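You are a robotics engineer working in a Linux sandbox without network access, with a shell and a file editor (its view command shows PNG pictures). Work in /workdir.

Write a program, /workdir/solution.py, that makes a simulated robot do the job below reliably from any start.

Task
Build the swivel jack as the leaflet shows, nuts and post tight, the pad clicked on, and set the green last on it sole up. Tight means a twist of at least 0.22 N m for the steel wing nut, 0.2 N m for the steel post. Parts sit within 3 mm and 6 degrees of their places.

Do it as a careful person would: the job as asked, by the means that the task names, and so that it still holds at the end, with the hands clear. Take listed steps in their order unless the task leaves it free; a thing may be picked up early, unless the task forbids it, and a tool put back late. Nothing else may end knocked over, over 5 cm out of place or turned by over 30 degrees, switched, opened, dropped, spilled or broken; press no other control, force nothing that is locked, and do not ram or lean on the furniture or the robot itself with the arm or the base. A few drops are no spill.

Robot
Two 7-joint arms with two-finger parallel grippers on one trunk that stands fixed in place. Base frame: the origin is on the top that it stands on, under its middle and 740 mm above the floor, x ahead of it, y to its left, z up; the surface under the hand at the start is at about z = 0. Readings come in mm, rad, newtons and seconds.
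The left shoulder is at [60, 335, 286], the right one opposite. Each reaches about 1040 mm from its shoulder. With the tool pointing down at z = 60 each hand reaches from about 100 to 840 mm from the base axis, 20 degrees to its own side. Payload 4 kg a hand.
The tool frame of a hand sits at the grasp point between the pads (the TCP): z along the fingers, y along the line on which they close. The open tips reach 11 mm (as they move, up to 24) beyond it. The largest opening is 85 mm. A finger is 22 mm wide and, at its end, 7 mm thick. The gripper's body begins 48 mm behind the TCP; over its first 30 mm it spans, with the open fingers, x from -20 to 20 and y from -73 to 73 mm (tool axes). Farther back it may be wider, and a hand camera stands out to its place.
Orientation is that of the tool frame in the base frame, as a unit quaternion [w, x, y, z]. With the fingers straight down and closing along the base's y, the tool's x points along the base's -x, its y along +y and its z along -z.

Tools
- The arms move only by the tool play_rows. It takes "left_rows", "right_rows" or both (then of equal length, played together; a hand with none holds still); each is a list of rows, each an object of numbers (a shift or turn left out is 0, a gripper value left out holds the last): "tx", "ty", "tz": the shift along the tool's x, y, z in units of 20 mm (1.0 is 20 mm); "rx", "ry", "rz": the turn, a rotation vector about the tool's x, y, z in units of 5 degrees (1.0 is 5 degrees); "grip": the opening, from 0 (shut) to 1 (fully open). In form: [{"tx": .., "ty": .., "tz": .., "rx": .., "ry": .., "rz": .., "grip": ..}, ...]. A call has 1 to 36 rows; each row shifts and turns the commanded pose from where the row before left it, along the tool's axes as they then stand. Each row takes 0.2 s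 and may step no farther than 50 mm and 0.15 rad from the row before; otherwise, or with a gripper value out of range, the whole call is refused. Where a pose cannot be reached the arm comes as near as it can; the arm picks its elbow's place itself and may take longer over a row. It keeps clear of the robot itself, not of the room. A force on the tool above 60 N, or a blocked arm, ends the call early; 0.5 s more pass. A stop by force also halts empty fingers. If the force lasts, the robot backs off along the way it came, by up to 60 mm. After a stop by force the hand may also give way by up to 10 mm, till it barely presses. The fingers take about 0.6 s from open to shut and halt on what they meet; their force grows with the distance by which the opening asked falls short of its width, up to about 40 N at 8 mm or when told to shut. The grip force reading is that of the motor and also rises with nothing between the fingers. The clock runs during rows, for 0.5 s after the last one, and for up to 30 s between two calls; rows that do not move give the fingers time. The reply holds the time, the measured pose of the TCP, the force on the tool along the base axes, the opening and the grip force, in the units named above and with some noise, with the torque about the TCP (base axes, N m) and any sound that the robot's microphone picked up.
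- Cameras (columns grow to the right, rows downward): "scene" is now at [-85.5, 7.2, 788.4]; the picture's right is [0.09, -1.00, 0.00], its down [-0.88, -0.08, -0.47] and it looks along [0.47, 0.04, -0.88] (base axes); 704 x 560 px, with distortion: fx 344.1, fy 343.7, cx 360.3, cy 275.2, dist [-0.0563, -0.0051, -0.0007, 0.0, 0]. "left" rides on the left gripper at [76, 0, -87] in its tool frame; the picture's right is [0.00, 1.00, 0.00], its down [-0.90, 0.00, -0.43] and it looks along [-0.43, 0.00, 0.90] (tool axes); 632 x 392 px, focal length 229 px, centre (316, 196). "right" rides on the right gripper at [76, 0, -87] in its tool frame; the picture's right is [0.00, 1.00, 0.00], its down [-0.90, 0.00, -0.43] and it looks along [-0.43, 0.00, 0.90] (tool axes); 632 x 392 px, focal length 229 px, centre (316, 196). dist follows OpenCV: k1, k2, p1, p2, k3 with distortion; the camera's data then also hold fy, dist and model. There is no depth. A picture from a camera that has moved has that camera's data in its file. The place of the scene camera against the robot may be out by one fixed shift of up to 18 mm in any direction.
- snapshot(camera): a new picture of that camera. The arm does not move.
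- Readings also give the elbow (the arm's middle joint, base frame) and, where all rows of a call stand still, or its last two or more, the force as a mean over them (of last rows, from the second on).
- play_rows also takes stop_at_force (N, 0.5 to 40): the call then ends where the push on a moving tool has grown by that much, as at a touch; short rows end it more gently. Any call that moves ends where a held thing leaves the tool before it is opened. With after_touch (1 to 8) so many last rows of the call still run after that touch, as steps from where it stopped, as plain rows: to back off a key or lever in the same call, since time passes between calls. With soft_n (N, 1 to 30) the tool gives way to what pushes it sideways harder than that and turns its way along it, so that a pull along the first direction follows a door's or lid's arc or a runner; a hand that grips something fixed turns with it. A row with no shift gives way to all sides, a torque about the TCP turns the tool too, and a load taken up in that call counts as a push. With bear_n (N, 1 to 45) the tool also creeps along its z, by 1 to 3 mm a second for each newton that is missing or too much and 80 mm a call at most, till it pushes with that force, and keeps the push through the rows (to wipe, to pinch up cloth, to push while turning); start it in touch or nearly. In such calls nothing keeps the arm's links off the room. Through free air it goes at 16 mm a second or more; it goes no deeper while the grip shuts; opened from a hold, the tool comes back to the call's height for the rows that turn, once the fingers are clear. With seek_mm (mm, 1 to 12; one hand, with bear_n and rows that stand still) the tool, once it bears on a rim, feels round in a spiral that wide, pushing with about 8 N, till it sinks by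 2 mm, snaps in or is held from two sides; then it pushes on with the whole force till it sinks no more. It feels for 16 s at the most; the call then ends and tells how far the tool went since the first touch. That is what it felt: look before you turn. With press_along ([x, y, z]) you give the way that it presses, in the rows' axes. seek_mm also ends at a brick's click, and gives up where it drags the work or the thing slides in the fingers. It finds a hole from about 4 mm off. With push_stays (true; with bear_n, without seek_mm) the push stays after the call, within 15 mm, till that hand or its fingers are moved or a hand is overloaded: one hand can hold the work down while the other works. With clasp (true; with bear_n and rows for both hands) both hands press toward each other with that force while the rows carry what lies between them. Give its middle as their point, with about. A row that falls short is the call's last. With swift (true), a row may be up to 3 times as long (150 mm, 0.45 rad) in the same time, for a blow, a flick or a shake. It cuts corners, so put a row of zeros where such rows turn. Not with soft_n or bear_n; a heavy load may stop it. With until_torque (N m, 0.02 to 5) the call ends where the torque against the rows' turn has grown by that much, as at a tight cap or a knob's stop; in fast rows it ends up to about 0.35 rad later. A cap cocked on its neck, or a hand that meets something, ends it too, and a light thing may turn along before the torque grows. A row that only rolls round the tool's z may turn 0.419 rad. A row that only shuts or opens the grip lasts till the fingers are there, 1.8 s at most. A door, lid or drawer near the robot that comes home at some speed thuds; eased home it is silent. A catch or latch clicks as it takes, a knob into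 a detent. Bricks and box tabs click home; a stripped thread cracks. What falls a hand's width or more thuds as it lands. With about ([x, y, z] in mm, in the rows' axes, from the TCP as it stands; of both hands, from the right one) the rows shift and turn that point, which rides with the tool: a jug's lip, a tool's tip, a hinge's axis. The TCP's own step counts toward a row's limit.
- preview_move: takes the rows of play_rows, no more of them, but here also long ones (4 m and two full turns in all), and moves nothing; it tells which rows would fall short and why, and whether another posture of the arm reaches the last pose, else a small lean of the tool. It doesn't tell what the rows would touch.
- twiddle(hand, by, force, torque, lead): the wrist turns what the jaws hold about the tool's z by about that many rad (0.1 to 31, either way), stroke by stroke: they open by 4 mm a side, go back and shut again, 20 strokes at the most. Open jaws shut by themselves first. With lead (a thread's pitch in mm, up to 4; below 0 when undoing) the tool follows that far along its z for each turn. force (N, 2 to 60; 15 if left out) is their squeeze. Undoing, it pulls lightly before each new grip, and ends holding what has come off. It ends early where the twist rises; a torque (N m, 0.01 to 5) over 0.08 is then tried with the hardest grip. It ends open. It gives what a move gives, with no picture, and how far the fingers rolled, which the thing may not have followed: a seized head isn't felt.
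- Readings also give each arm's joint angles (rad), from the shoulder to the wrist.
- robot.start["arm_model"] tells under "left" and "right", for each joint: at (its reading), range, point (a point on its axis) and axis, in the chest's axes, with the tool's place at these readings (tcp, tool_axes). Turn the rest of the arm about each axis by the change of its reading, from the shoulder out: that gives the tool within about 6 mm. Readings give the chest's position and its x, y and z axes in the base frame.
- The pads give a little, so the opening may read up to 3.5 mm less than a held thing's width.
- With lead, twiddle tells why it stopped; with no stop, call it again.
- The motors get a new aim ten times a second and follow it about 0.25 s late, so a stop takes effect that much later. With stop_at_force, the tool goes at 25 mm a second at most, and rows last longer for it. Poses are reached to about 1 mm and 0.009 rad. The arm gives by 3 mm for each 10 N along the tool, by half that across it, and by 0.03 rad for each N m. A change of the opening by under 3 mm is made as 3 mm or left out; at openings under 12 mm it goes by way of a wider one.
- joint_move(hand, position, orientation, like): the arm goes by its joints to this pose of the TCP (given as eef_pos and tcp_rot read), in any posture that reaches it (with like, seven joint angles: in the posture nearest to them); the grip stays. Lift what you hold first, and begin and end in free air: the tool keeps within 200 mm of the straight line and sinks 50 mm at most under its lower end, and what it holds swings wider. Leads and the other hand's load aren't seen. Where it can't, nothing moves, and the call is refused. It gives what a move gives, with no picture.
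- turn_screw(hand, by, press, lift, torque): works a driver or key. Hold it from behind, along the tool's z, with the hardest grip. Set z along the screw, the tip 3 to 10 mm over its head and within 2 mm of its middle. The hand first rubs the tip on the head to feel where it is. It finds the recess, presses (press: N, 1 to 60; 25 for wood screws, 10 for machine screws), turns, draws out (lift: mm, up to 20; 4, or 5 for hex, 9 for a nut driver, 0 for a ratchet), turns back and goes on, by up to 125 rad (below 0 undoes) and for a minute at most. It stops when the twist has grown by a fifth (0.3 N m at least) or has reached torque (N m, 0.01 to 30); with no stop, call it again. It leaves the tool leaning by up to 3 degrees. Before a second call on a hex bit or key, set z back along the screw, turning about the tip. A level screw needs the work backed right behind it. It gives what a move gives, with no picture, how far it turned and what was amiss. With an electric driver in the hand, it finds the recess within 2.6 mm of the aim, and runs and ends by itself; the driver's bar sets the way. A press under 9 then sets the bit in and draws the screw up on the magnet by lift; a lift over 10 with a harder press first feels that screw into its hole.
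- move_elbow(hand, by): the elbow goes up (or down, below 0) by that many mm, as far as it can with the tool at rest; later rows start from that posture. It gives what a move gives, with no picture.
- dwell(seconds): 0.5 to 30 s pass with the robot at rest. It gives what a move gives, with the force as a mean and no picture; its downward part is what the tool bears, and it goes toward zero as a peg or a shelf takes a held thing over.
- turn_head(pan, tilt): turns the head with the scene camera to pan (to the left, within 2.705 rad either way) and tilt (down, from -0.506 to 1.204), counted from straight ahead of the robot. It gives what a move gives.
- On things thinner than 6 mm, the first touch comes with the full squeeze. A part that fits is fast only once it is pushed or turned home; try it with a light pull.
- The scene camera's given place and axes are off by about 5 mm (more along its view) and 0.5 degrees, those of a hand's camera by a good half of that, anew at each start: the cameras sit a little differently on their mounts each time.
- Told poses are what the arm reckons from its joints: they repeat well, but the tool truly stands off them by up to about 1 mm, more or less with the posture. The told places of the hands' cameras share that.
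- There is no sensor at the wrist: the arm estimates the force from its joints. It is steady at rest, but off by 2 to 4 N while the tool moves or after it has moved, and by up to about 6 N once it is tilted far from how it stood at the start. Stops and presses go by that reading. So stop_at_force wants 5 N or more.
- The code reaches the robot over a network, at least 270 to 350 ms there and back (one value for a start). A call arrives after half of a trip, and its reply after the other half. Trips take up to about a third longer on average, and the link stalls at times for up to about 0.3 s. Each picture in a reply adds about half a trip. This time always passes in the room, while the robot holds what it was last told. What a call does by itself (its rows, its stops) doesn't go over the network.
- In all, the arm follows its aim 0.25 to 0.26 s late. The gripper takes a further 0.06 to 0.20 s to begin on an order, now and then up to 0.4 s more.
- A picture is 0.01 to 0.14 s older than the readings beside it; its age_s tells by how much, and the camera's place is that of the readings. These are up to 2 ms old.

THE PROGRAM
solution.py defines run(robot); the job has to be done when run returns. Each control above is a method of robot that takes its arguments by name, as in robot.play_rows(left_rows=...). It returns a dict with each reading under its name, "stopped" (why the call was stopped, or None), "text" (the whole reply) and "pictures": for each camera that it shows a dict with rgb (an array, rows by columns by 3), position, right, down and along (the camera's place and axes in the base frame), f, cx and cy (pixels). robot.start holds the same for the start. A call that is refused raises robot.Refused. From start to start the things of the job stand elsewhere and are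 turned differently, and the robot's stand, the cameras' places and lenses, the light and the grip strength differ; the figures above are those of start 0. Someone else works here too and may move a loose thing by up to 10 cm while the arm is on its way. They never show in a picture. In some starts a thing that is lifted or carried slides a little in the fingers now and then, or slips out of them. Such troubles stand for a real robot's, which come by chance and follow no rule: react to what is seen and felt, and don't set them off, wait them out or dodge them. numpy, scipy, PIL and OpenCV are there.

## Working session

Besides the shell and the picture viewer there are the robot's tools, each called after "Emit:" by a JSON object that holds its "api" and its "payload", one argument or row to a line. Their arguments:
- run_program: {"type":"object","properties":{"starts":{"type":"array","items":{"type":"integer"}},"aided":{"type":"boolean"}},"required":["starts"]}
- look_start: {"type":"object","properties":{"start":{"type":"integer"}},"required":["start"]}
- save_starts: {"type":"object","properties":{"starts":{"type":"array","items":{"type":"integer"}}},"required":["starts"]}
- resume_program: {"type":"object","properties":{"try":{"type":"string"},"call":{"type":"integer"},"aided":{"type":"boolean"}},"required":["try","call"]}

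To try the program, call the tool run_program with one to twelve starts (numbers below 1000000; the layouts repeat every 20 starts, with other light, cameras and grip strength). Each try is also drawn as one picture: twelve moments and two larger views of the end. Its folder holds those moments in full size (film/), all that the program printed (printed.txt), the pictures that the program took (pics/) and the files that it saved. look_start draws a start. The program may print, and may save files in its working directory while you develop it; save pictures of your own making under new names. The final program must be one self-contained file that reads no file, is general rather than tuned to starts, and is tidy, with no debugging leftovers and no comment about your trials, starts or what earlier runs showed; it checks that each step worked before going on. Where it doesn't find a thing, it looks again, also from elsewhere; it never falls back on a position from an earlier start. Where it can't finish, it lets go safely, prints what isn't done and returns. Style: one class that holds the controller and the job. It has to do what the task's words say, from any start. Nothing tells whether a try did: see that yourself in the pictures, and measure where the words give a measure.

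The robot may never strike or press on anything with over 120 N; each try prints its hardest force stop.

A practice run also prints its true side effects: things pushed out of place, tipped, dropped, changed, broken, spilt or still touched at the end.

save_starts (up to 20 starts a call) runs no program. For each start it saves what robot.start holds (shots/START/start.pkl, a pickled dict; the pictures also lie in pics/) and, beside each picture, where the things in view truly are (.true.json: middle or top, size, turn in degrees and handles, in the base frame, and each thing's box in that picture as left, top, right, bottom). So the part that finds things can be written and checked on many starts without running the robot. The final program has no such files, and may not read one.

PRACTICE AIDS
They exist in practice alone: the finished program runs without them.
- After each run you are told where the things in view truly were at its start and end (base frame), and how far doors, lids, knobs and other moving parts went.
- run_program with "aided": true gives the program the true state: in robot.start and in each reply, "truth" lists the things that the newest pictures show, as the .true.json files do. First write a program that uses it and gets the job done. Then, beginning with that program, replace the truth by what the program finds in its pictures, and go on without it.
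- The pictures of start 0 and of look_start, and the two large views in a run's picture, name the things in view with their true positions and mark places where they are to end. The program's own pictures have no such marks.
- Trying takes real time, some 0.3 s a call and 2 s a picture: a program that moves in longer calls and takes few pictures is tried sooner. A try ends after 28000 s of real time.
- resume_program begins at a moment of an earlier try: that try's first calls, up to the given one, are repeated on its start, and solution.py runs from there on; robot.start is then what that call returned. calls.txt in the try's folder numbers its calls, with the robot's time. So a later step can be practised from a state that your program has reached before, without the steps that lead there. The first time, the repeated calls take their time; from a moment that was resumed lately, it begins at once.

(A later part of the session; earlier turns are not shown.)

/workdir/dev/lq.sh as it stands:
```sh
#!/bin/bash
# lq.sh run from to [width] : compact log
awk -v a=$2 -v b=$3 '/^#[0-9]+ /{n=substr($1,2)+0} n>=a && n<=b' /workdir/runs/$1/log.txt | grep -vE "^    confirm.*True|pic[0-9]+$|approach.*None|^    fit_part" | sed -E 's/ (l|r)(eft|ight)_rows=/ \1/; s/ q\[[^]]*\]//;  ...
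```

```bash
cd /workdir; grep -n -A30 Traceback runs/046_start199/log.txt | cut -c1-200 | head -50; dev/lq.sh 046_start199 135 252 150 | cut -c1-170
```

```text
295:Traceback (most recent call last):
296-  File "solution.py", line 2442, in traced
297-    try: build()
298-         ~~~~~^^
299-  File "solution.py", line 2314, in build
300-    self.fit_part("wing nut", self.place_on(stud, 0, 0, 24, 9, **screwed))
301-    ~~~~~~~~~~~~~^^^^^^^^^^^^^^^^^^^^^^^^^^^^^^^^^^^^^^^^^^^^^^^^^^^^^^^^^
302-  File "solution.py", line 2399, in f
303-    r=g(*a,**k); extra=''
304-  File "solution.py", line 2217, in fit_part
305-    thing, plan = self.fetch(name, place)
306-                  ~~~~~~~~~~^^^^^^^^^^^^^
307-  File "solution.py", line 2209, in fetch
308-    self.shift(thing)
309-    ~~~~~~~~~~^^^^^^^
310-  File "solution.py", line 2399, in f
311-    r=g(*a,**k); extra=''
312-  File "solution.py", line 2076, in shift
313-    self.put_down(hand)
314-    ~~~~~~~~~~~~~^^^^^^
315-  File "solution.py", line 2399, in f
316-    r=g(*a,**k); extra=''
317-  File "solution.py", line 2041, in put_down
318-    self.let_go(hand, 60)
319-    ~~~~~~~~~~~^^^^^^^^^^
320-  File "solution.py", line 1907, in let_go
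321-    thing.T = self.settled(thing.shape, self.levelled(thing.shape, self.tool(hand) @ thing.in_hand))
322-                           ^^^^^^^^^^^
323-AttributeError: 'NoneType' object has no attribute 'shape'
324-
325-#251 t520 c0  left_rows=8 p[334.8, 639.5, 289.4] F[0.2, -1.9, 0.3] M[0.37, 0.05, 0.08] w0.0 g28.9 q[-1.4, 0.4, -0.8, 1.6, 0.3, 1.3, -0.3] 
#136 t269 l12 p[303.7,232.9,102.3] F[1.8,-3.1,0.6] Mz-0.07 w22.0 
 pinpoint moved [0.2 0.2 0. ] share(tool) [0.8 -0.5 -0. ] sup0.55
#137 t271 l3 p[304.7,231.4,68.7] F[0.5,-2.0,-0.5] Mz-0.09 w22.0 
#138 t273 l7 sf=6 p[303.9,230.9,66.3] F[2.8,-2.5,0.8] Mz0.1 w22.0 r5 FORCE
 lower h=13.4 of 13 off(tool) [-0.2 0.4]
#139 t274 l1 p[304.1,231.1,72.0] F[0.4,-1.7,-1.0] Mz0.12 w22.0 
#140 t275 l1 p[306.0,231.7,68.9] F[0.7,-3.0,-0.9] Mz0.11 w22.0 
#141 t277 l7 sf=6 p[306.1,231.1,66.3] F[1.9,-2.5,1.2] Mz-0.01 w22.0 r4 FORCE
 lower h=13.4 of 13 off(tool) [0.4 0.2]
#142 t278 l1 p[305.4,231.4,72.0] F[2.7,-1.1,-0.8] Mz-0.17 w22.0 
#143 t279 l1 p[302.2,231.1,68.8] F[3.4,-3.5,0.3] Mz-0.04 w22.0 
#144 t281 l7 sf=6 p[302.5,231.1,66.4] F[1.6,-2.6,1.6] Mz-0.18 w22.0 r5 FORCE
 lower h=13.5 of 13 off(tool) [0. 0.2]
#145 t282 l1 p[302.1,231.4,71.8] F[2.5,-3.0,-1.4] Mz-0.14 w22.0 
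#146 t283 l1 p[307.9,231.1,68.9] F[1.5,-2.9,-0.7] Mz0.09 w22.0 
#147 t285 l7 sf=6 p[307.3,231.0,66.2] F[1.0,-3.7,-1.4] Mz0.09 w22.0 r6 FORCE
 lower h=13.3 of 13 off(tool) [0. 0.3]
#148 t286 l1 p[307.1,231.1,71.6] F[1.0,-2.9,-0.5] Mz0.05 w22.0 
#149 t287 l1 p[300.5,231.3,69.1] F[2.7,-3.3,2.2] Mz-0.09 w22.0 
#150 t289 l7 sf=6 p[300.9,231.9,66.5] F[1.1,-3.3,1.7] Mz0.06 w22.0 r4 FORCE
 lower h=13.6 of 13 off(tool) [0. -0.6]
#151 t290 l1 p[300.6,231.7,71.8] F[2.1,-4.2,-1.5] Mz-0.11 w22.0 
#152 t291 l1 p[304.6,230.0,68.5] F[0.3,-2.6,-1.0] Mz-0.07 w22.0 
#153 t293 l7 sf=6 p[304.7,230.4,66.2] F[2.0,-2.5,1.0] Mz-0.07 w22.0 r4 FORCE
 lower h=13.3 of 13 off(tool) [-0.2 -0.5]
#154 t294 l1 p[304.4,230.3,72.3] F[1.1,-3.0,-2.0] Mz-0.19 w22.0 
#155 t295 l1 p[304.0,232.8,69.0] F[1.2,-2.3,0.4] Mz0.05 w22.0 
#156 t297 l7 sf=6 p[304.3,232.7,65.4] F[1.4,-4.2,-0.2] Mz0.01 w22.0 r6 FORCE
 lower h=12.5 of 13 off(tool) [-0.6 -0. ]
#157 t298 l1 p[304.4,233.1,72.0] F[0.6,-3.4,1.0] Mz-0.02 w22.0 
#158 t300 l1 p[302.4,229.4,68.9] F[2.2,-1.6,0.3] Mz-0.05 w22.0 
#159 t302 l7 sf=6 p[303.1,230.2,66.3] F[1.8,-1.9,0.8] Mz0.06 w22.0 r5 FORCE
 lower h=13.4 of 13 off(tool) [-0.2 -0.3]
#160 t303 l1 p[302.9,229.9,71.8] F[0.8,-3.0,-0.4] Mz-0.08 w22.0 
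#161 t304 l1 p[303.0,232.4,68.3] F[1.7,-3.0,0.3] Mz-0.07 w22.0 
#162 t306 l7 sf=6 p[303.2,232.5,58.9] F[0.8,-2.2,-0.1] Mz-0.05 w22.0 
 lower h=6.0 of 13 off(tool) [-0.1 0.2]
 start_in left . [304.2 231.3 52.9 180. 0.2 0.6] -> True 
#163 t308 l1 p[303.4,232.5,59.1] F[0.9,-2.1,0.1] Mz-0.05 w31.5 
#164 t309 l3 p[302.9,233.0,111.3] F[1.6,-3.4,-1.4] Mz-0.1 w31.5 
 refit_bed [-0.2 0.1 -0.2] yaw-0.03 sup0.58 True
 refit washer [0.2 0.2 -0. ] sup0.63
 seated <washer [303.2 233. 34. -0. ] s0.56> left [303.1 232.8 34.2 0. ] -> True 
===== fit_part washer done at call 165 t 309.0
#167 t330 l9 p[142.1,39.9,89.7] F[1.4,-4.6,2.0] Mz-0.16 w84.7 
 spot -> None <wing nut [130.5 -16.9 8.3 4.1 -125.4 -125.4] s0.36>
 press_wings left <wing nut [160.5 47.3 8.3 78.2 -52.9 -52.9] s0.49> -> False 
#170 t337 l15 p[333.9,639.3,288.8] F[0.7,-3.2,0.0] Mz-0.05 w84.7 
 shun right [155.9 41.6 24.4 -180. ] -> None 
#172 t343 r17 p[155.5,40.5,86.6] F[-0.2,1.4,0.2] Mz0.0 w47.5 
#173 t347 r14 sf=9 p[154.8,41.9,25.5] F[-1.3,1.8,1.4] Mz-0.11 w47.5 
#174 t349 r1 p[154.8,41.8,25.5] F[-1.2,1.8,1.5] Mz-0.1 w37.6 
 held wing nut w37.6 in_hand [-3.9 -1.5 17.2] seems [1.2 -0. -1.5] turn 0.4
#176 t352 r8 sf=14 p[154.3,41.5,65.2] F[0.5,1.2,0.1] Mz-0.15 w37.6 
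#178 t355 r5 p[266.9,-139.1,62.8] F[-0.4,1.3,-1.4] Mz-0.13 w37.6 
#179 t358 r10 sf=7 p[267.1,-138.5,37.2] F[-1.1,1.3,0.9] Mz-0.07 w37.6 r9 FORCE
#180 t359 r1 p[267.2,-138.5,37.2] F[-0.7,1.4,0.3] Mz-0.08 w47.1 
#181 t361 r3 p[267.7,-138.5,97.1] F[0.0,0.5,0.3] Mz-0.33 w47.1 
 put_down right -> None 
 shift <wing nut [272.8 -133. 20.2 78.3 -52.9 -52.9] s0.49> -> None 
#183 t375 r13 p[332.9,-639.7,290.1] F[-0.5,1.4,1.1] Mz-0.16 w47.1 
#185 t378 l9 p[327.2,412.8,204.2] F[1.1,-3.2,0.1] Mz0.22 w84.7 
#188 t382 l9 p[335.8,464.6,203.2] F[2.3,-2.1,-0.7] Mz-0.11 w84.7 
#191 t385 l5 p[268.9,491.7,218.0] F[3.1,-1.6,-0.6] Mz-0.19 w84.7 
#193.1 preview_move {'left_rows': 15} left hand would fall short: row 4,5,6,7,8 (row 4: joint 1 at its end (1 is at the shoulder); short by 8.0 mm and
#194.0 preview_move {'left_rows': 17} left hand would fall short: row 6,7,8,9,10 (row 6: joint 1 at its end (1 is at the shoulder); short by 36.0 mm a
#196 t392 l16 p[428.1,743.4,329.2] F[2.3,1.9,-2.3] Mz0.0 w84.7 
#197 t396 joint_move hand=left p[428.6,744.6,330.3] F[1.8,-0.6,-1.2] Mz0.07 w84.7 
 untwist left 2.30 -> True 
#199 t401 l16 p[217.5,412.8,217.2] F[2.3,-1.6,0.3] Mz0.12 w84.7 
#202 t405 l11 p[249.5,188.3,168.8] F[1.4,-1.0,-0.2] Mz-0.02 w84.7 
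#205 t410 l14 p[270.1,153.5,185.1] F[2.5,-0.2,-1.7] Mz0.08 w84.7 
#208 t414 l11 p[244.6,85.5,154.0] F[2.5,-0.1,-0.6] Mz-0.02 w84.7 
#210 t418 move_elbow hand=left by=86.49414145686578 p[244.6,86.4,154.6] F[1.6,-1.4,-0.1] Mz-0.03 w84.7 
#212 t422 l13 p[333.4,638.7,290.1] F[0.8,-3.9,-0.3] Mz-0.11 w84.7 
#213 t425 move_elbow hand=left by=57.993363364239485 p[333.1,639.2,289.8] F[0.7,-2.1,0.1] Mz-0.04 w84.7 
#215 t430 r13 p[326.6,-89.3,203.7] F[-0.2,-0.9,-0.8] Mz-0.17 w85.1 
#218 t435 r9 p[334.6,-140.4,204.2] F[0.9,2.3,-0.9] Mz-0.34 w85.1 
#221 t438 r5 p[167.3,-164.9,217.8] F[1.0,0.7,0.5] Mz-0.24 w85.1 
#224 t441 r7 p[117.1,-87.4,217.5] F[0.4,2.5,-0.6] Mz-0.23 w85.1 
#227 t446 r14 p[244.1,84.0,154.2] F[-1.1,1.2,1.9] Mz-0.1 w85.1 
#230 t451 r12 p[130.0,171.8,184.4] F[0.4,1.0,-1.1] Mz-0.19 w85.1 
#233 t456 r15 p[252.8,146.2,167.4] F[0.1,1.4,0.6] Mz-0.22 w85.1 
 spot -> None <last [377.7 428.8 11.9 90.9] s0.42> <swivel arm [398.3 232.6 11.9 -90. ] s0.52> <saddle [434.7 -222.2 11.9 3.8] s0.41> <index pin [397.
 take_stock [. . . .] -> None 
#236 t492 r18 p[335.7,-638.4,291.7] F[-1.5,1.0,-0.2] Mz-0.03 w85.1 
 shun left [133.5 -6.4 26.6 -179. 0. 18.8] -> None 
#238 t497 l16 p[130.3,-4.9,74.3] F[2.2,-3.9,0.5] Mz-0.26 w31.2 
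#239 t499 l1 p[133.4,-5.8,76.4] F[1.9,-3.8,-0.7] Mz-0.28 w31.2 
#240 t502 l10 sf=9 p[132.9,-5.5,25.9] F[2.5,-3.1,1.1] Mz-0.08 w31.2 
#241 t504 l1 p[133.0,-5.8,26.1] F[2.9,-3.3,1.4] Mz-0.08 w20.5 
 held wing nut w20.5 in_hand [0.5 0.6 18.1] seems [-0.1 -1.4 0.2] turn -1.0
#243 t507 l8 sf=14 p[133.4,-5.2,66.3] F[2.7,-2.9,-1.5] Mz-0.19 w20.5 
#245 t508 l15 p[133.2,-5.5,72.7] F[0.6,-2.8,-0.8] Mz-0.41 w0.0 r1 the held thing left the tool
#246 t510 l1 p[133.2,-5.5,72.6] F[2.1,-3.2,-1.2] Mz-0.25 w0.0 
#248 t514 l15 p[268.2,374.6,83.6] F[1.5,-3.5,0.2] Mz-0.12 w0.0 
#249 t516 l15 sf=7 p[269.2,373.8,57.1] F[1.5,-3.6,-1.0] Mz-0.25 w0.0 r9 FORCE
Traceback (most recent call last):
 File "solution.py",line 2442,in traced
 try: build()
 ~~~~~^^
 File "solution.py",line 2314,in build
 self.fit_part("wing nut",self.place_on(stud,0,0,24,9,**screwed))
 ~~~~~~~~~~~~~^^^^^^^^^^^^^^^^^^^^^^^^^^^^^^^^^^^^^^^^^^^^^^^^^^^^^^^^^
 File "solution.py",line 2399,in f
 r=g(*a,**k); extra=''
 File "solution.py",line 2217,in fit_part
 thing,plan = self.fetch(name,place)
 ~~~~~~~~~~^^^^^^^^^^^^^
 File "solution.py",line 2209,in fetch
 self.shift(thing)
 ~~~~~~~~~~^^^^^^^
 File "solution.py",line 2399,in f
 r=g(*a,**k); extra=''
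 File "solution.py",line 2076,in shift
 self.put_down(hand)
 ~~~~~~~~~~~~~^^^^^^
 File "solution.py",line 2399,in f
 r=g(*a,**k); extra=''
 File "solution.py",line 2041,in put_down
 self.let_go(hand,60)
 ~~~~~~~~~~~^^^^^^^^^^
 File "solution.py",line 1907,in let_go
 thing.T = self.settled(thing.shape,self.levelled(thing.shape,self.tool(hand) @ thing.in_hand))
 ^^^^^^^^^^^
AttributeError: 'NoneType' object has no attribute 'shape'

#251 t520 l8 p[334.8,639.5,289.4] F[0.2,-1.9,0.3] Mz0.08 w0.0 
#252 t521 move_elbow hand=left by=12.757656988188813 p[335.1,639.3,289.6] F[0.5,-2.3,-0.1] Mz-0.03 w0.0 
end 252 cpu 140.369134133
```

```bash
cd /workdir; cat dev/ev.sh; dev/ev.sh '046_*' | cut -c1-220
```

```text
#!/bin/bash
# ev.sh run-glob : notable events with call numbers
for d in /workdir/runs/$1; do echo "-- ${d##*/}"; awk '/^#[0-9]+ /{n=$1} /take .*False|put_down|^    shift|perch|rescue|draw_out|tell_sides|line_up|seated.*False|screw_on.*False|slide_in.*False|start_in.*False|ease_on.*False|press_hub.*False|take_stock|lock_arm.*False|hand_over.*-> None|sight_last False|find_bed_again|left the tool|blocked|thud|seek_mm|TRUE|MESS|REFUSED|Error/{ if ($1 ~ /^#/) {s=""; if (/left the tool/) s=s" DROP"; if (/thud/) s=s" thud"; if (/blocked/) s=s" BLOCKED"; if (/seek_mm/) s=s" seek"; printf "%s%s; ", n, s} else {l=$0; if ($1!="TRUE") gsub(/\[[^]]*\]/,"",l); gsub(/<plan[^>]*>/,"",l); gsub(/ -> None| \./,"",l); gsub(/ +/," ",l); printf "%s%s; ", n, substr(l,1,80)} }' $d/log.txt; echo; done
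-- 046_start181
#50 take_stock ; #516 seek; 
-- 046_start183
#48 take_stock ; #277 put_down left ; #277 shift <wing nut s0.42> ; 
-- 046_start184
#47 take_stock ; #399 BLOCKED; #624 seek; #626 seek; 
-- 046_start187
#47 take_stock ; 
-- 046_start189
#51 take_stock ; #408 seek; #474 rescue left <post s0.34> -> False ; #479 put_down left ; #573 seek; 
-- 046_start191
#47 take_stock ; #591 DROP; #592 rescue right <saddle s0.30> -> False ; #636 seek; 
-- 046_start196
#48 take_stock ; #416 DROP; #420 rescue right <collar s0.57> -> False ; 
-- 046_start197
#47 take_stock ; #269 put_down right ; #269 shift <wing nut s0.60> ; 
-- 046_start199
#47 take_stock ; #64REFUSED joint_move it found no way there; nothing moved; #181 put_down right ; #181 shift <wing nut s0.49> ; #234 take_stock ; #245 DROP; #249 self.put_down(hand); #249 File "solution.py", line 2041, 
-- 046_start200
#47 take_stock ; #677 ease_on right -> False ; 
```

```bash
cd /workdir; cat dev/fake.py; dev/lq.sh 046_start184 390 406 260 | cut -c1-260;  grep "^#399 \|^#397 \|^#396 \|^#395 " runs/046_start184/log.txt | cut -c1-420
```

```text
import sys,os,pickle,glob
os.makedirs('/tmp/fk',exist_ok=True); os.chdir('/tmp/fk')
exec(compile(open('/workdir/solution.py').read(),'/workdir/solution.py','exec'))
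class Fake:
    class Refused(Exception): pass
    def __init__(s,n):
        s.start=pickle.load(open(f'/workdir/shots/{n}/start.pkl','rb')); s.r={k:v for k,v in s.start.items() if k!='pictures'}; s.r['text']=''; s.r['stopped']=None
        s.T={h:pose(s.r[h+'_eef_pos'],Rotation.from_quat(np.roll(s.r[h+'_tcp_rot'],-1)).as_matrix()) for h in HANDS}
    def out(s):
        for h in HANDS: s.r[h+'_eef_pos']=s.T[h][:3,3].round(1).tolist(); s.r[h+'_tcp_rot']=np.roll(Rotation.from_matrix(s.T[h][:3,:3]).as_quat(),1).tolist()
        return dict(s.r)
    def play_rows(s,**k):
        for h in HANDS:
            for r in k.get(h+'_rows',()):
                d=np.array([r.get(a,0) for a in ('tx','ty','tz','rx','ry','rz')]); assert np.linalg.norm(d[:3])<=2.5 and (np.linalg.norm(d[3:])<=1.718 or abs(d[5])<4.8 and np.abs(d[3:5]).max()<1e-3),d
                s.T[h]=s.T[h]@pose(d[:3]*20,d[3:]*5); s.r['time_s']+=.2
                if 'grip' in r: s.r[h+'_gripper_width']=r['grip']*85 or (JJ.held[h].width if JJ.held[h] else s.w)
        s.r['time_s']+=.85; o=s.out(); o['heard']='snap' if k.get('bear_n')==28 else None; o['stopped']='the torque grew' if k.get('until_torque')==.4 else None
        return o
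    def preview_move(s,**k): return dict(text='every row is in reach')
    def snapshot(s,camera): return dict(pictures=s.start['pictures'],text='')
    def joint_move(s,hand,position,orientation,like): s.T[hand]=pose(position,Rotation.from_quat(np.roll(orientation,-1)).as_matrix()); return s.out()
    def __getattr__(s,n): return lambda **k: s.out()
fit=lambda shape,T,*a,**k:T
edge_support=lambda *a,**k:.5; colour_match=lambda *a,**k:(.5,np.zeros(2))
def survey(J):
    global JJ; JJ=J; restore(J,pickle.load(open(STATE.replace('N',str(N)),'rb'))); print('missing',J.missing())
_loose=JackBuilder.loose
def loose(J,name):
    if not any(t.name==name and not t.built for t in J.things):
        c=[t for t in TRUTH(N) if NAMES.get(t["name"])==name]; sh=KINDS[name]; print("adding",name)
        p=c[0]["centre"] if c else (330,-200,0); J.things.append(Record(name=name,shape=sh,T=J.settled(sh,pose(p,LYING if c and c[0]["tilt"]>80 else (0,0,0))@pose(-sh.middle)),score=.3,hand=None,built=False,views=[]))
    return _loose(J,name)
JackBuilder.loose=loose
import json
exec([l for l in open("/workdir/dev/dw.py") if l.startswith("NAMES")][0])
TRUTH=lambda n:[x for f in glob.glob(f"/workdir/shots/{n}/pics/*.true.json") for x in json.load(open(f))["things"]]
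JackBuilder.survey=survey; JackBuilder.review=lambda *a:None
_take=JackBuilder.take
def take(J,t,p): J.robot.r.w=p.width; r=_take(J,t,p); J.robot.r.w=WAIST; return r
JackBuilder.take=take
_go=JackBuilder.go
def go(J,hand,goal,then=(),opening=None):
    r=_go(J,hand,goal,then,opening)
    if not r and os.environ.get('DBG'):
        a=J.aimed[hand]; print('NO ROUTE',hand,rv(a),rv(goal),'ends',J.room(hand,a,30),J.room(hand,goal,30),strain_at(hand,goal))
        for h in (0,max(a[2,3],goal[2,3])+70,max(a[2,3],goal[2,3])+180):
            print('  ',round(h),[(round(float(strain_at(hand,T)),1),round(J.room(hand,T,21))) for T in course(hand,a,goal,h,0)])
    return r
JackBuilder.go=go
STATE=sys.argv[1]
_c=JackBuilder.click_on
JackBuilder.click_on=lambda J,p,h,T:_c(J,p,h,T) or J.seated(p,h,T)
JackBuilder.likeness=lambda *a:.5; JackBuilder.holds_fast=lambda *a:True; JackBuilder.twist=lambda *a:.4; JackBuilder.raise_elbow=lambda *a:False; JackBuilder.untwist=lambda *a:False; JackBuilder.refit=lambda J,v,t:setattr(t,'T',J.bed.T@t.on_bed) if t is not J.bed else None
for n in map(int,sys.argv[2:]): N=n; print('layout',n); run(Fake(n)); os.system(f'cp log.txt log{n}.txt; grep -E "FAILED|Error|^end|untwist|shun|put_down|nudge|take.*False" log.txt')
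#390 t829 l1 p[303.5,233.2,73.8] F[0.0,1.2,0.3] Mz-0.06 w37.9 
#392 t832 l36 ut=0.4 p[303.3,233.3,73.7] F[-0.3,3.3,-1.2] Mz-0.36 w37.9 r12 TORQUE
#393 t834 l2 p[303.3,233.3,73.7] F[-1.3,2.4,-0.1] Mz0.37 w37.9 
#394 t835 l1 p[303.3,233.3,73.6] F[-1.8,2.3,0.3] Mz-0.1 w45.6 
 twist left -> 0.47 
 tighten left . 0 -> True 
 screw_on left . [303.8 233.9 66. -156.2 -89.4 0. ] -> True 
#395 t836 l1 p[303.3,233.3,73.6] F[-1.7,2.3,0.3] Mz-0.1 w45.6 
#396 t838 l3 p[303.1,233.3,120.3] F[-0.9,0.5,-1.6] Mz-0.13 w45.6 
 refit_bed [0. 0. -0.] yaw0.16 sup0.51 True
 refit wing nut [0. -0.1 0. ] sup0.39
 seated <wing nut [303.2 233.7 37.9 89.4] s0.37> left [303.3 233.6 37.9 89.1] -> True 
===== fit_part wing nut done at call 397 t 837.5
#399 t843 l12 p[93.1,-178.6,93.3] F[1.0,1.2,-1.6] Mz0.05 w85.2 stops so far: 1 r12 the arm was blocked (arm near the robot's body)
 shun left [75.4 -209.9 26.5 179. -0. -18.8] -> None 
#401 t846 l6 p[75.6,-207.6,92.3] F[-0.3,2.9,-0.9] Mz-0.09 w85.2 stops so far: 1
 approach <bearing ring [73.6 -209. 0. 0.2] s0.44> . -> <plan left c1.9 at[75.4 -207.1 26.4] lean12 slant12 open57.2> 
#404 t852 l15 sf=9 p[76.1,-206.8,26.1] F[-0.6,1.9,0.6] Mz-0.08 w57.1 stops so far: 1
#405 t854 l1 p[76.2,-207.0,26.6] F[-0.7,1.8,0.6] Mz-0.09 w40.0 stops so far: 1
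 held bearing ring w40.0 in_hand [2.1 -0.3 22.3] seems [-0.7 -0. 1. ] turn -1.0
#395 t836 c0  left_rows=1 p[303.3, 233.3, 73.6] F[-1.7, 2.3, 0.3] M[-0.51, -0.31, -0.1] w45.6 g0.1 q[0.3, 0.4, -0.1, 2.4, 0.1, 0.4, -0.4] 
#396 t838 c0  left_rows=3 p[303.1, 233.3, 120.3] F[-0.9, 0.5, -1.6] M[-0.18, -0.07, -0.13] w45.6 g0.1 q[0.3, 0.2, -0.1, 2.4, 0.0, 0.6, -0.4] 
#397 c0 pic60
#399 t843 c0  left_rows=12 p[93.1, -178.6, 93.3] F[1.0, 1.2, -1.6] M[-0.2, 0.08, 0.05] w85.2 g0.0 q[1.3, 0.7, -0.2, 1.5, -0.1, 0.9, -1.4] stops so far: 1 stopped in row 12 (left hand): the arm was blocked (arm near the robot's body); the commanded pose is now the measured one
```

```bash
cd /workdir; dev/lq.sh 046_start189 425 500 130 | cut -c1-150; grep "^#6[0-9] \|REFUSED" runs/046_start199/log.txt | cut -c1-260
```

```text
#425 t925 r3 p[342.3,-162.4,43.8] F[0.5,-1.7,-0.3] Mz0.08 w17.7 
#426 t927 r7 sf=12 p[341.6,-163.2,37.4] F[1.1,-0.2,1.3] Mz-0.1 w17.7 
 lower h=0.2 of 4 off(tool) [0.4 0.6]
 set_down right . [341.7 -162.5 37.2 -166.1 68.9 0.6] -> True 
#427 t929 r1 p[341.6,-163.1,37.4] F[1.2,-0.2,1.5] Mz-0.11 w27.1 
#428 t930 r3 p[341.5,-163.0,80.1] F[0.5,-0.1,-0.4] Mz-0.2 w27.1 
#430 t932 r2 p[305.4,-127.3,118.3] F[0.1,-0.8,-0.6] Mz-0.15 w84.9 
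#433 t936 r7 p[347.1,-166.4,103.3] F[0.9,-0.7,-1.1] Mz-0.05 w84.9 
 approach <index pin [308.5 -129.4 21. 35.2 84.9 -34.7] s0.48> . -> <plan right c4.5 at[347.1 -167.5 38.6] lean50 slant40 open36> 
#436 t941 r14 sf=9 p[347.1,-167.7,39.0] F[0.6,-0.7,-0.9] Mz0.02 w36.1 
#437 t943 r1 p[347.1,-167.7,39.3] F[0.8,-0.6,-0.7] Mz0.01 w17.7 
 held index pin w17.7 in_hand [-9.8 -0.2 32. ] seems [0.7 0. -0.5] turn 1.0
#439 t946 r8 sf=14 p[347.1,-167.6,79.0] F[1.8,-0.9,-2.9] Mz-0.04 w17.7 
 take -> True 
#441 t952 r25 p[236.0,53.3,154.2] F[-3.3,-0.6,-1.9] Mz0.1 w17.7 
 regard index pin still [-0.7 -0. 1. ] turn -0.9 sup 0.56
 refit_bed [0.4 -0.2 0.1] yaw-0.14 sup0.59 True
 refit swivel arm [0.2 -0.2 0. ] sup0.50
#443 t954 r3 p[236.7,53.1,121.0] F[-3.3,-1.8,-2.5] Mz0.24 w17.7 
#444 t957 r8 sf=6 p[237.0,53.1,108.1] F[-3.1,-1.8,-2.1] Mz0.26 w17.7 
 lower h=20.0 of 30 off(tool) [15.6 -0.4]
 start_in right . [236.3 53. 88.1 147.6 -39.7 68.4] -> True 
#445 t958 r1 p[236.9,53.2,108.3] F[-3.1,-1.8,-1.9] Mz0.25 w26.5 
#446 t960 r3 p[236.5,53.2,163.1] F[-1.6,-2.3,-1.9] Mz0.1 w26.5 
#448 t966 r23 p[252.3,44.4,171.3] F[-0.1,0.3,-0.7] Mz-0.05 w85.1 
 refit_bed [-0.1 -0.3 -0. ] yaw-0.05 sup0.63 True
 refit swivel arm [0.3 0.1 -0. ] sup0.42
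#450 t970 r12 sf=9 p[251.4,44.4,115.7] F[-0.8,-0.4,-0.6] Mz-0.06 w45.3 
#451 t971 r1 p[251.5,44.5,116.1] F[-0.8,-0.4,-0.7] Mz-0.05 w0.0 
#452 t972 r1 p[251.5,44.5,116.0] F[-0.8,-0.4,-0.7] Mz-0.05 w45.3 
#453 t974 r5 sf=9 p[251.4,44.5,101.9] F[-0.6,-2.0,0.3] Mz-0.06 w45.3 
#454 t976 r1 p[251.5,44.4,102.0] F[-0.6,-2.0,0.3] Mz-0.06 w17.7 
#455 t978 r2 sf=9 p[251.5,44.5,102.0] F[-1.1,-3.2,4.9] Mz-0.06 w17.7 
#456 t980 r1 p[251.4,44.4,101.9] F[-0.4,-1.6,0.4] Mz-0.09 w45.5 
#457 t981 r4 p[251.7,43.8,170.6] F[1.1,-0.3,-0.1] Mz-0.2 w45.5 
 refit_bed [0. 0.3 -0. ] yaw0.03 sup0.63 True
 refit index pin [-0.2 -0.3 0. ] sup0.46
 seated <index pin [251.5 44.4 34. -90.1] s0.48> right [251.7 44.4 34. -90.1] -> True 
 lock_arm <index pin [251.5 44.4 34. -90.1] s0.48> right [252.1 44.1 34. -30.2] -> True 
===== fit_part index pin done at call 458 t 981.1
#460 t989 r21 p[334.8,-638.8,289.9] F[-0.1,-0.7,-1.9] Mz0.01 w45.5 
#462 t995 l25 p[255.4,-346.0,103.2] F[0.7,0.1,-1.0] Mz0.05 w85.1 
#466 t1001 l12 p[256.5,-346.5,104.7] F[-1.7,-2.0,-1.9] Mz0.0 w85.1 
#469 t1005 l12 p[255.7,-346.5,103.9] F[-1.1,-2.7,-0.7] Mz0.08 w85.1 
 pinpoint moved [0. -0. -0.] share(tool) [-0.3 -0.2 -0. ] sup0.34
 approach <post [254.8 -345.4 12. 1. ] s0.34> . -> <plan left c3.3 at[255.1 -345.3 37.9] lean0 slant0 open36.4> 
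#470 t1009 l15 sf=9 p[255.8,-345.1,37.6] F[-0.3,-1.5,-0.7] Mz0.31 w36.3 
#471 t1010 l1 p[255.7,-345.7,38.1] F[-1.0,-2.4,-0.3] Mz0.15 w25.5 
 held post w25.5 in_hand [-0.5 0.3 11.6] seems [-0.7 0.1 1.7] turn 1.3
#473 t1013 l8 sf=14 p[256.3,-345.0,78.0] F[-0.8,-2.1,-3.2] Mz0.17 w25.5 
 take -> True 
#474 t1016 l5 p[256.1,-344.8,77.8] F[-0.5,-2.0,-1.0] Mz0.22 w25.5 
 unroll left -> True 
 shun left [252.3 132.7 97.6 166.4 68.7 0. ] -> None 
 shun left [252.5 132.5 97.6 178.5 23.3 0. ] -> None 
 shun left [252. 132.7 97.6 142.9 109.5 0. ] -> None 
 rescue left <post [254.8 -345.4 12. 1. ] s0.34> . -> False 
#476 t1020 l9 p[416.9,1.8,62.9] F[-0.9,-1.0,-2.5] Mz0.04 w25.5 
#477 t1023 l10 sf=7 p[417.4,1.7,38.1] F[-1.3,-0.7,0.3] Mz0.16 w25.5 r9 FORCE
#478 t1024 l1 p[417.4,1.6,38.0] F[-0.9,-1.2,-0.1] Mz0.17 w34.7 
#479 t1026 l4 p[417.1,1.7,98.9] F[-0.9,-1.2,-3.0] Mz0.24 w34.7 
 put_down left -> None 
#481 t1032 l15 p[333.8,639.4,290.1] F[-0.7,-3.1,-3.1] Mz-0.01 w34.7 
#483 t1037 r15 p[418.8,-0.6,102.2] F[0.1,-1.1,1.0] Mz-0.2 w85.1 
#487 t1043 r12 p[419.5,-0.8,101.8] F[0.0,0.0,-0.8] Mz-0.1 w85.1 
#490 t1048 r12 p[418.5,0.8,100.8] F[-0.4,-0.6,-0.7] Mz-0.04 w85.1 
 pinpoint moved [0. 0. -0.] share(tool) [-0.2 -0.1 -0. ] sup0.63
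 approach <post [417.9 1.2 12. -76.4] s0.63> . -> <plan right c1.4 at[418.1 1.1 37.9] lean0 slant0 open43.4> 
#491 t1052 r14 sf=9 p[417.9,2.0,37.0] F[-0.7,-1.0,-0.2] Mz-0.12 w43.7 
#492 t1054 r1 p[418.0,2.0,37.4] F[-0.3,-1.2,-0.7] Mz-0.25 w25.5 
 held post w25.5 in_hand [0.4 0. 11. ] seems [-0.9 -0.1 1.1] turn 0.1
#494 t1057 r8 sf=14 p[418.5,1.6,77.4] F[-0.6,0.5,-1.5] Mz-0.1 w25.5 
 take -> True 
#496 t1062 r21 p[252.6,132.9,140.3] F[-0.6,-0.1,-2.2] Mz-0.22 w25.5 
 regard post still [-0.4 -0. -0.1] turn -0.7 sup 0.54
 refit_bed [-0.3 -0.4 0.1] yaw0.06 sup0.57 True
 refit thread [0.1 0.1 0. ] sup0.49
#499 t1067 r12 p[252.7,131.1,140.2] F[-0.6,-0.9,-1.0] Mz-0.19 w25.5 
#60 c0.0 preview_move {'left_rows': 9} left hand would fall short: row 7, 8 (row 7: joint 1 at its end (1 is at the shoulder); short by 24.0 mm and 0.07 rad; another posture of the arm reaches the last pose)
#61 c0.0 preview_move {'left_rows': 11} left hand would fall short: row 7, 8, 9, 10 (row 7: joint 1 at its end (1 is at the shoulder); short by 5.0 mm and 0.017 rad; another posture of the arm reaches the last pose)
#62 c0.0 preview_move {'left_rows': 14} left hand would fall short: row 12, 13 (row 12: joint 1 at its end (1 is at the shoulder); short by 13.0 mm and 0.052 rad; another posture of the arm reaches the last pose)
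#64 t131 c0  left_rows=7 p[444.5, 475.4, 291.4] F[-0.3, -3.8, -3.2] M[0.41, 0.07, -0.14] w23.9 g39.8 q[-2.7, -0.6, -1.7, 1.6, -0.6, 1.5, 0.6] 
REFUSED joint_move it found no way there; nothing moved
#67 t135 c0  left_rows=10 p[253.3, 144.3, 100.0] F[0.7, -2.7, -1.9] M[0.0, 0.16, -0.33] w23.9 g39.6 q[-1.7, -0.8, -1.8, 2.2, -0.9, 1.2, 0.4] 
#68 c0 pic17
#69 t138 c0  left_rows=3 p[251.5, 145.4, 66.1] F[1.6, -1.9, -1.4] M[0.11, 0.15, -0.07] w23.9 g39.7 q[-1.8, -0.8, -1.9, 2.2, -0.9, 1.1, 0.5] 
```

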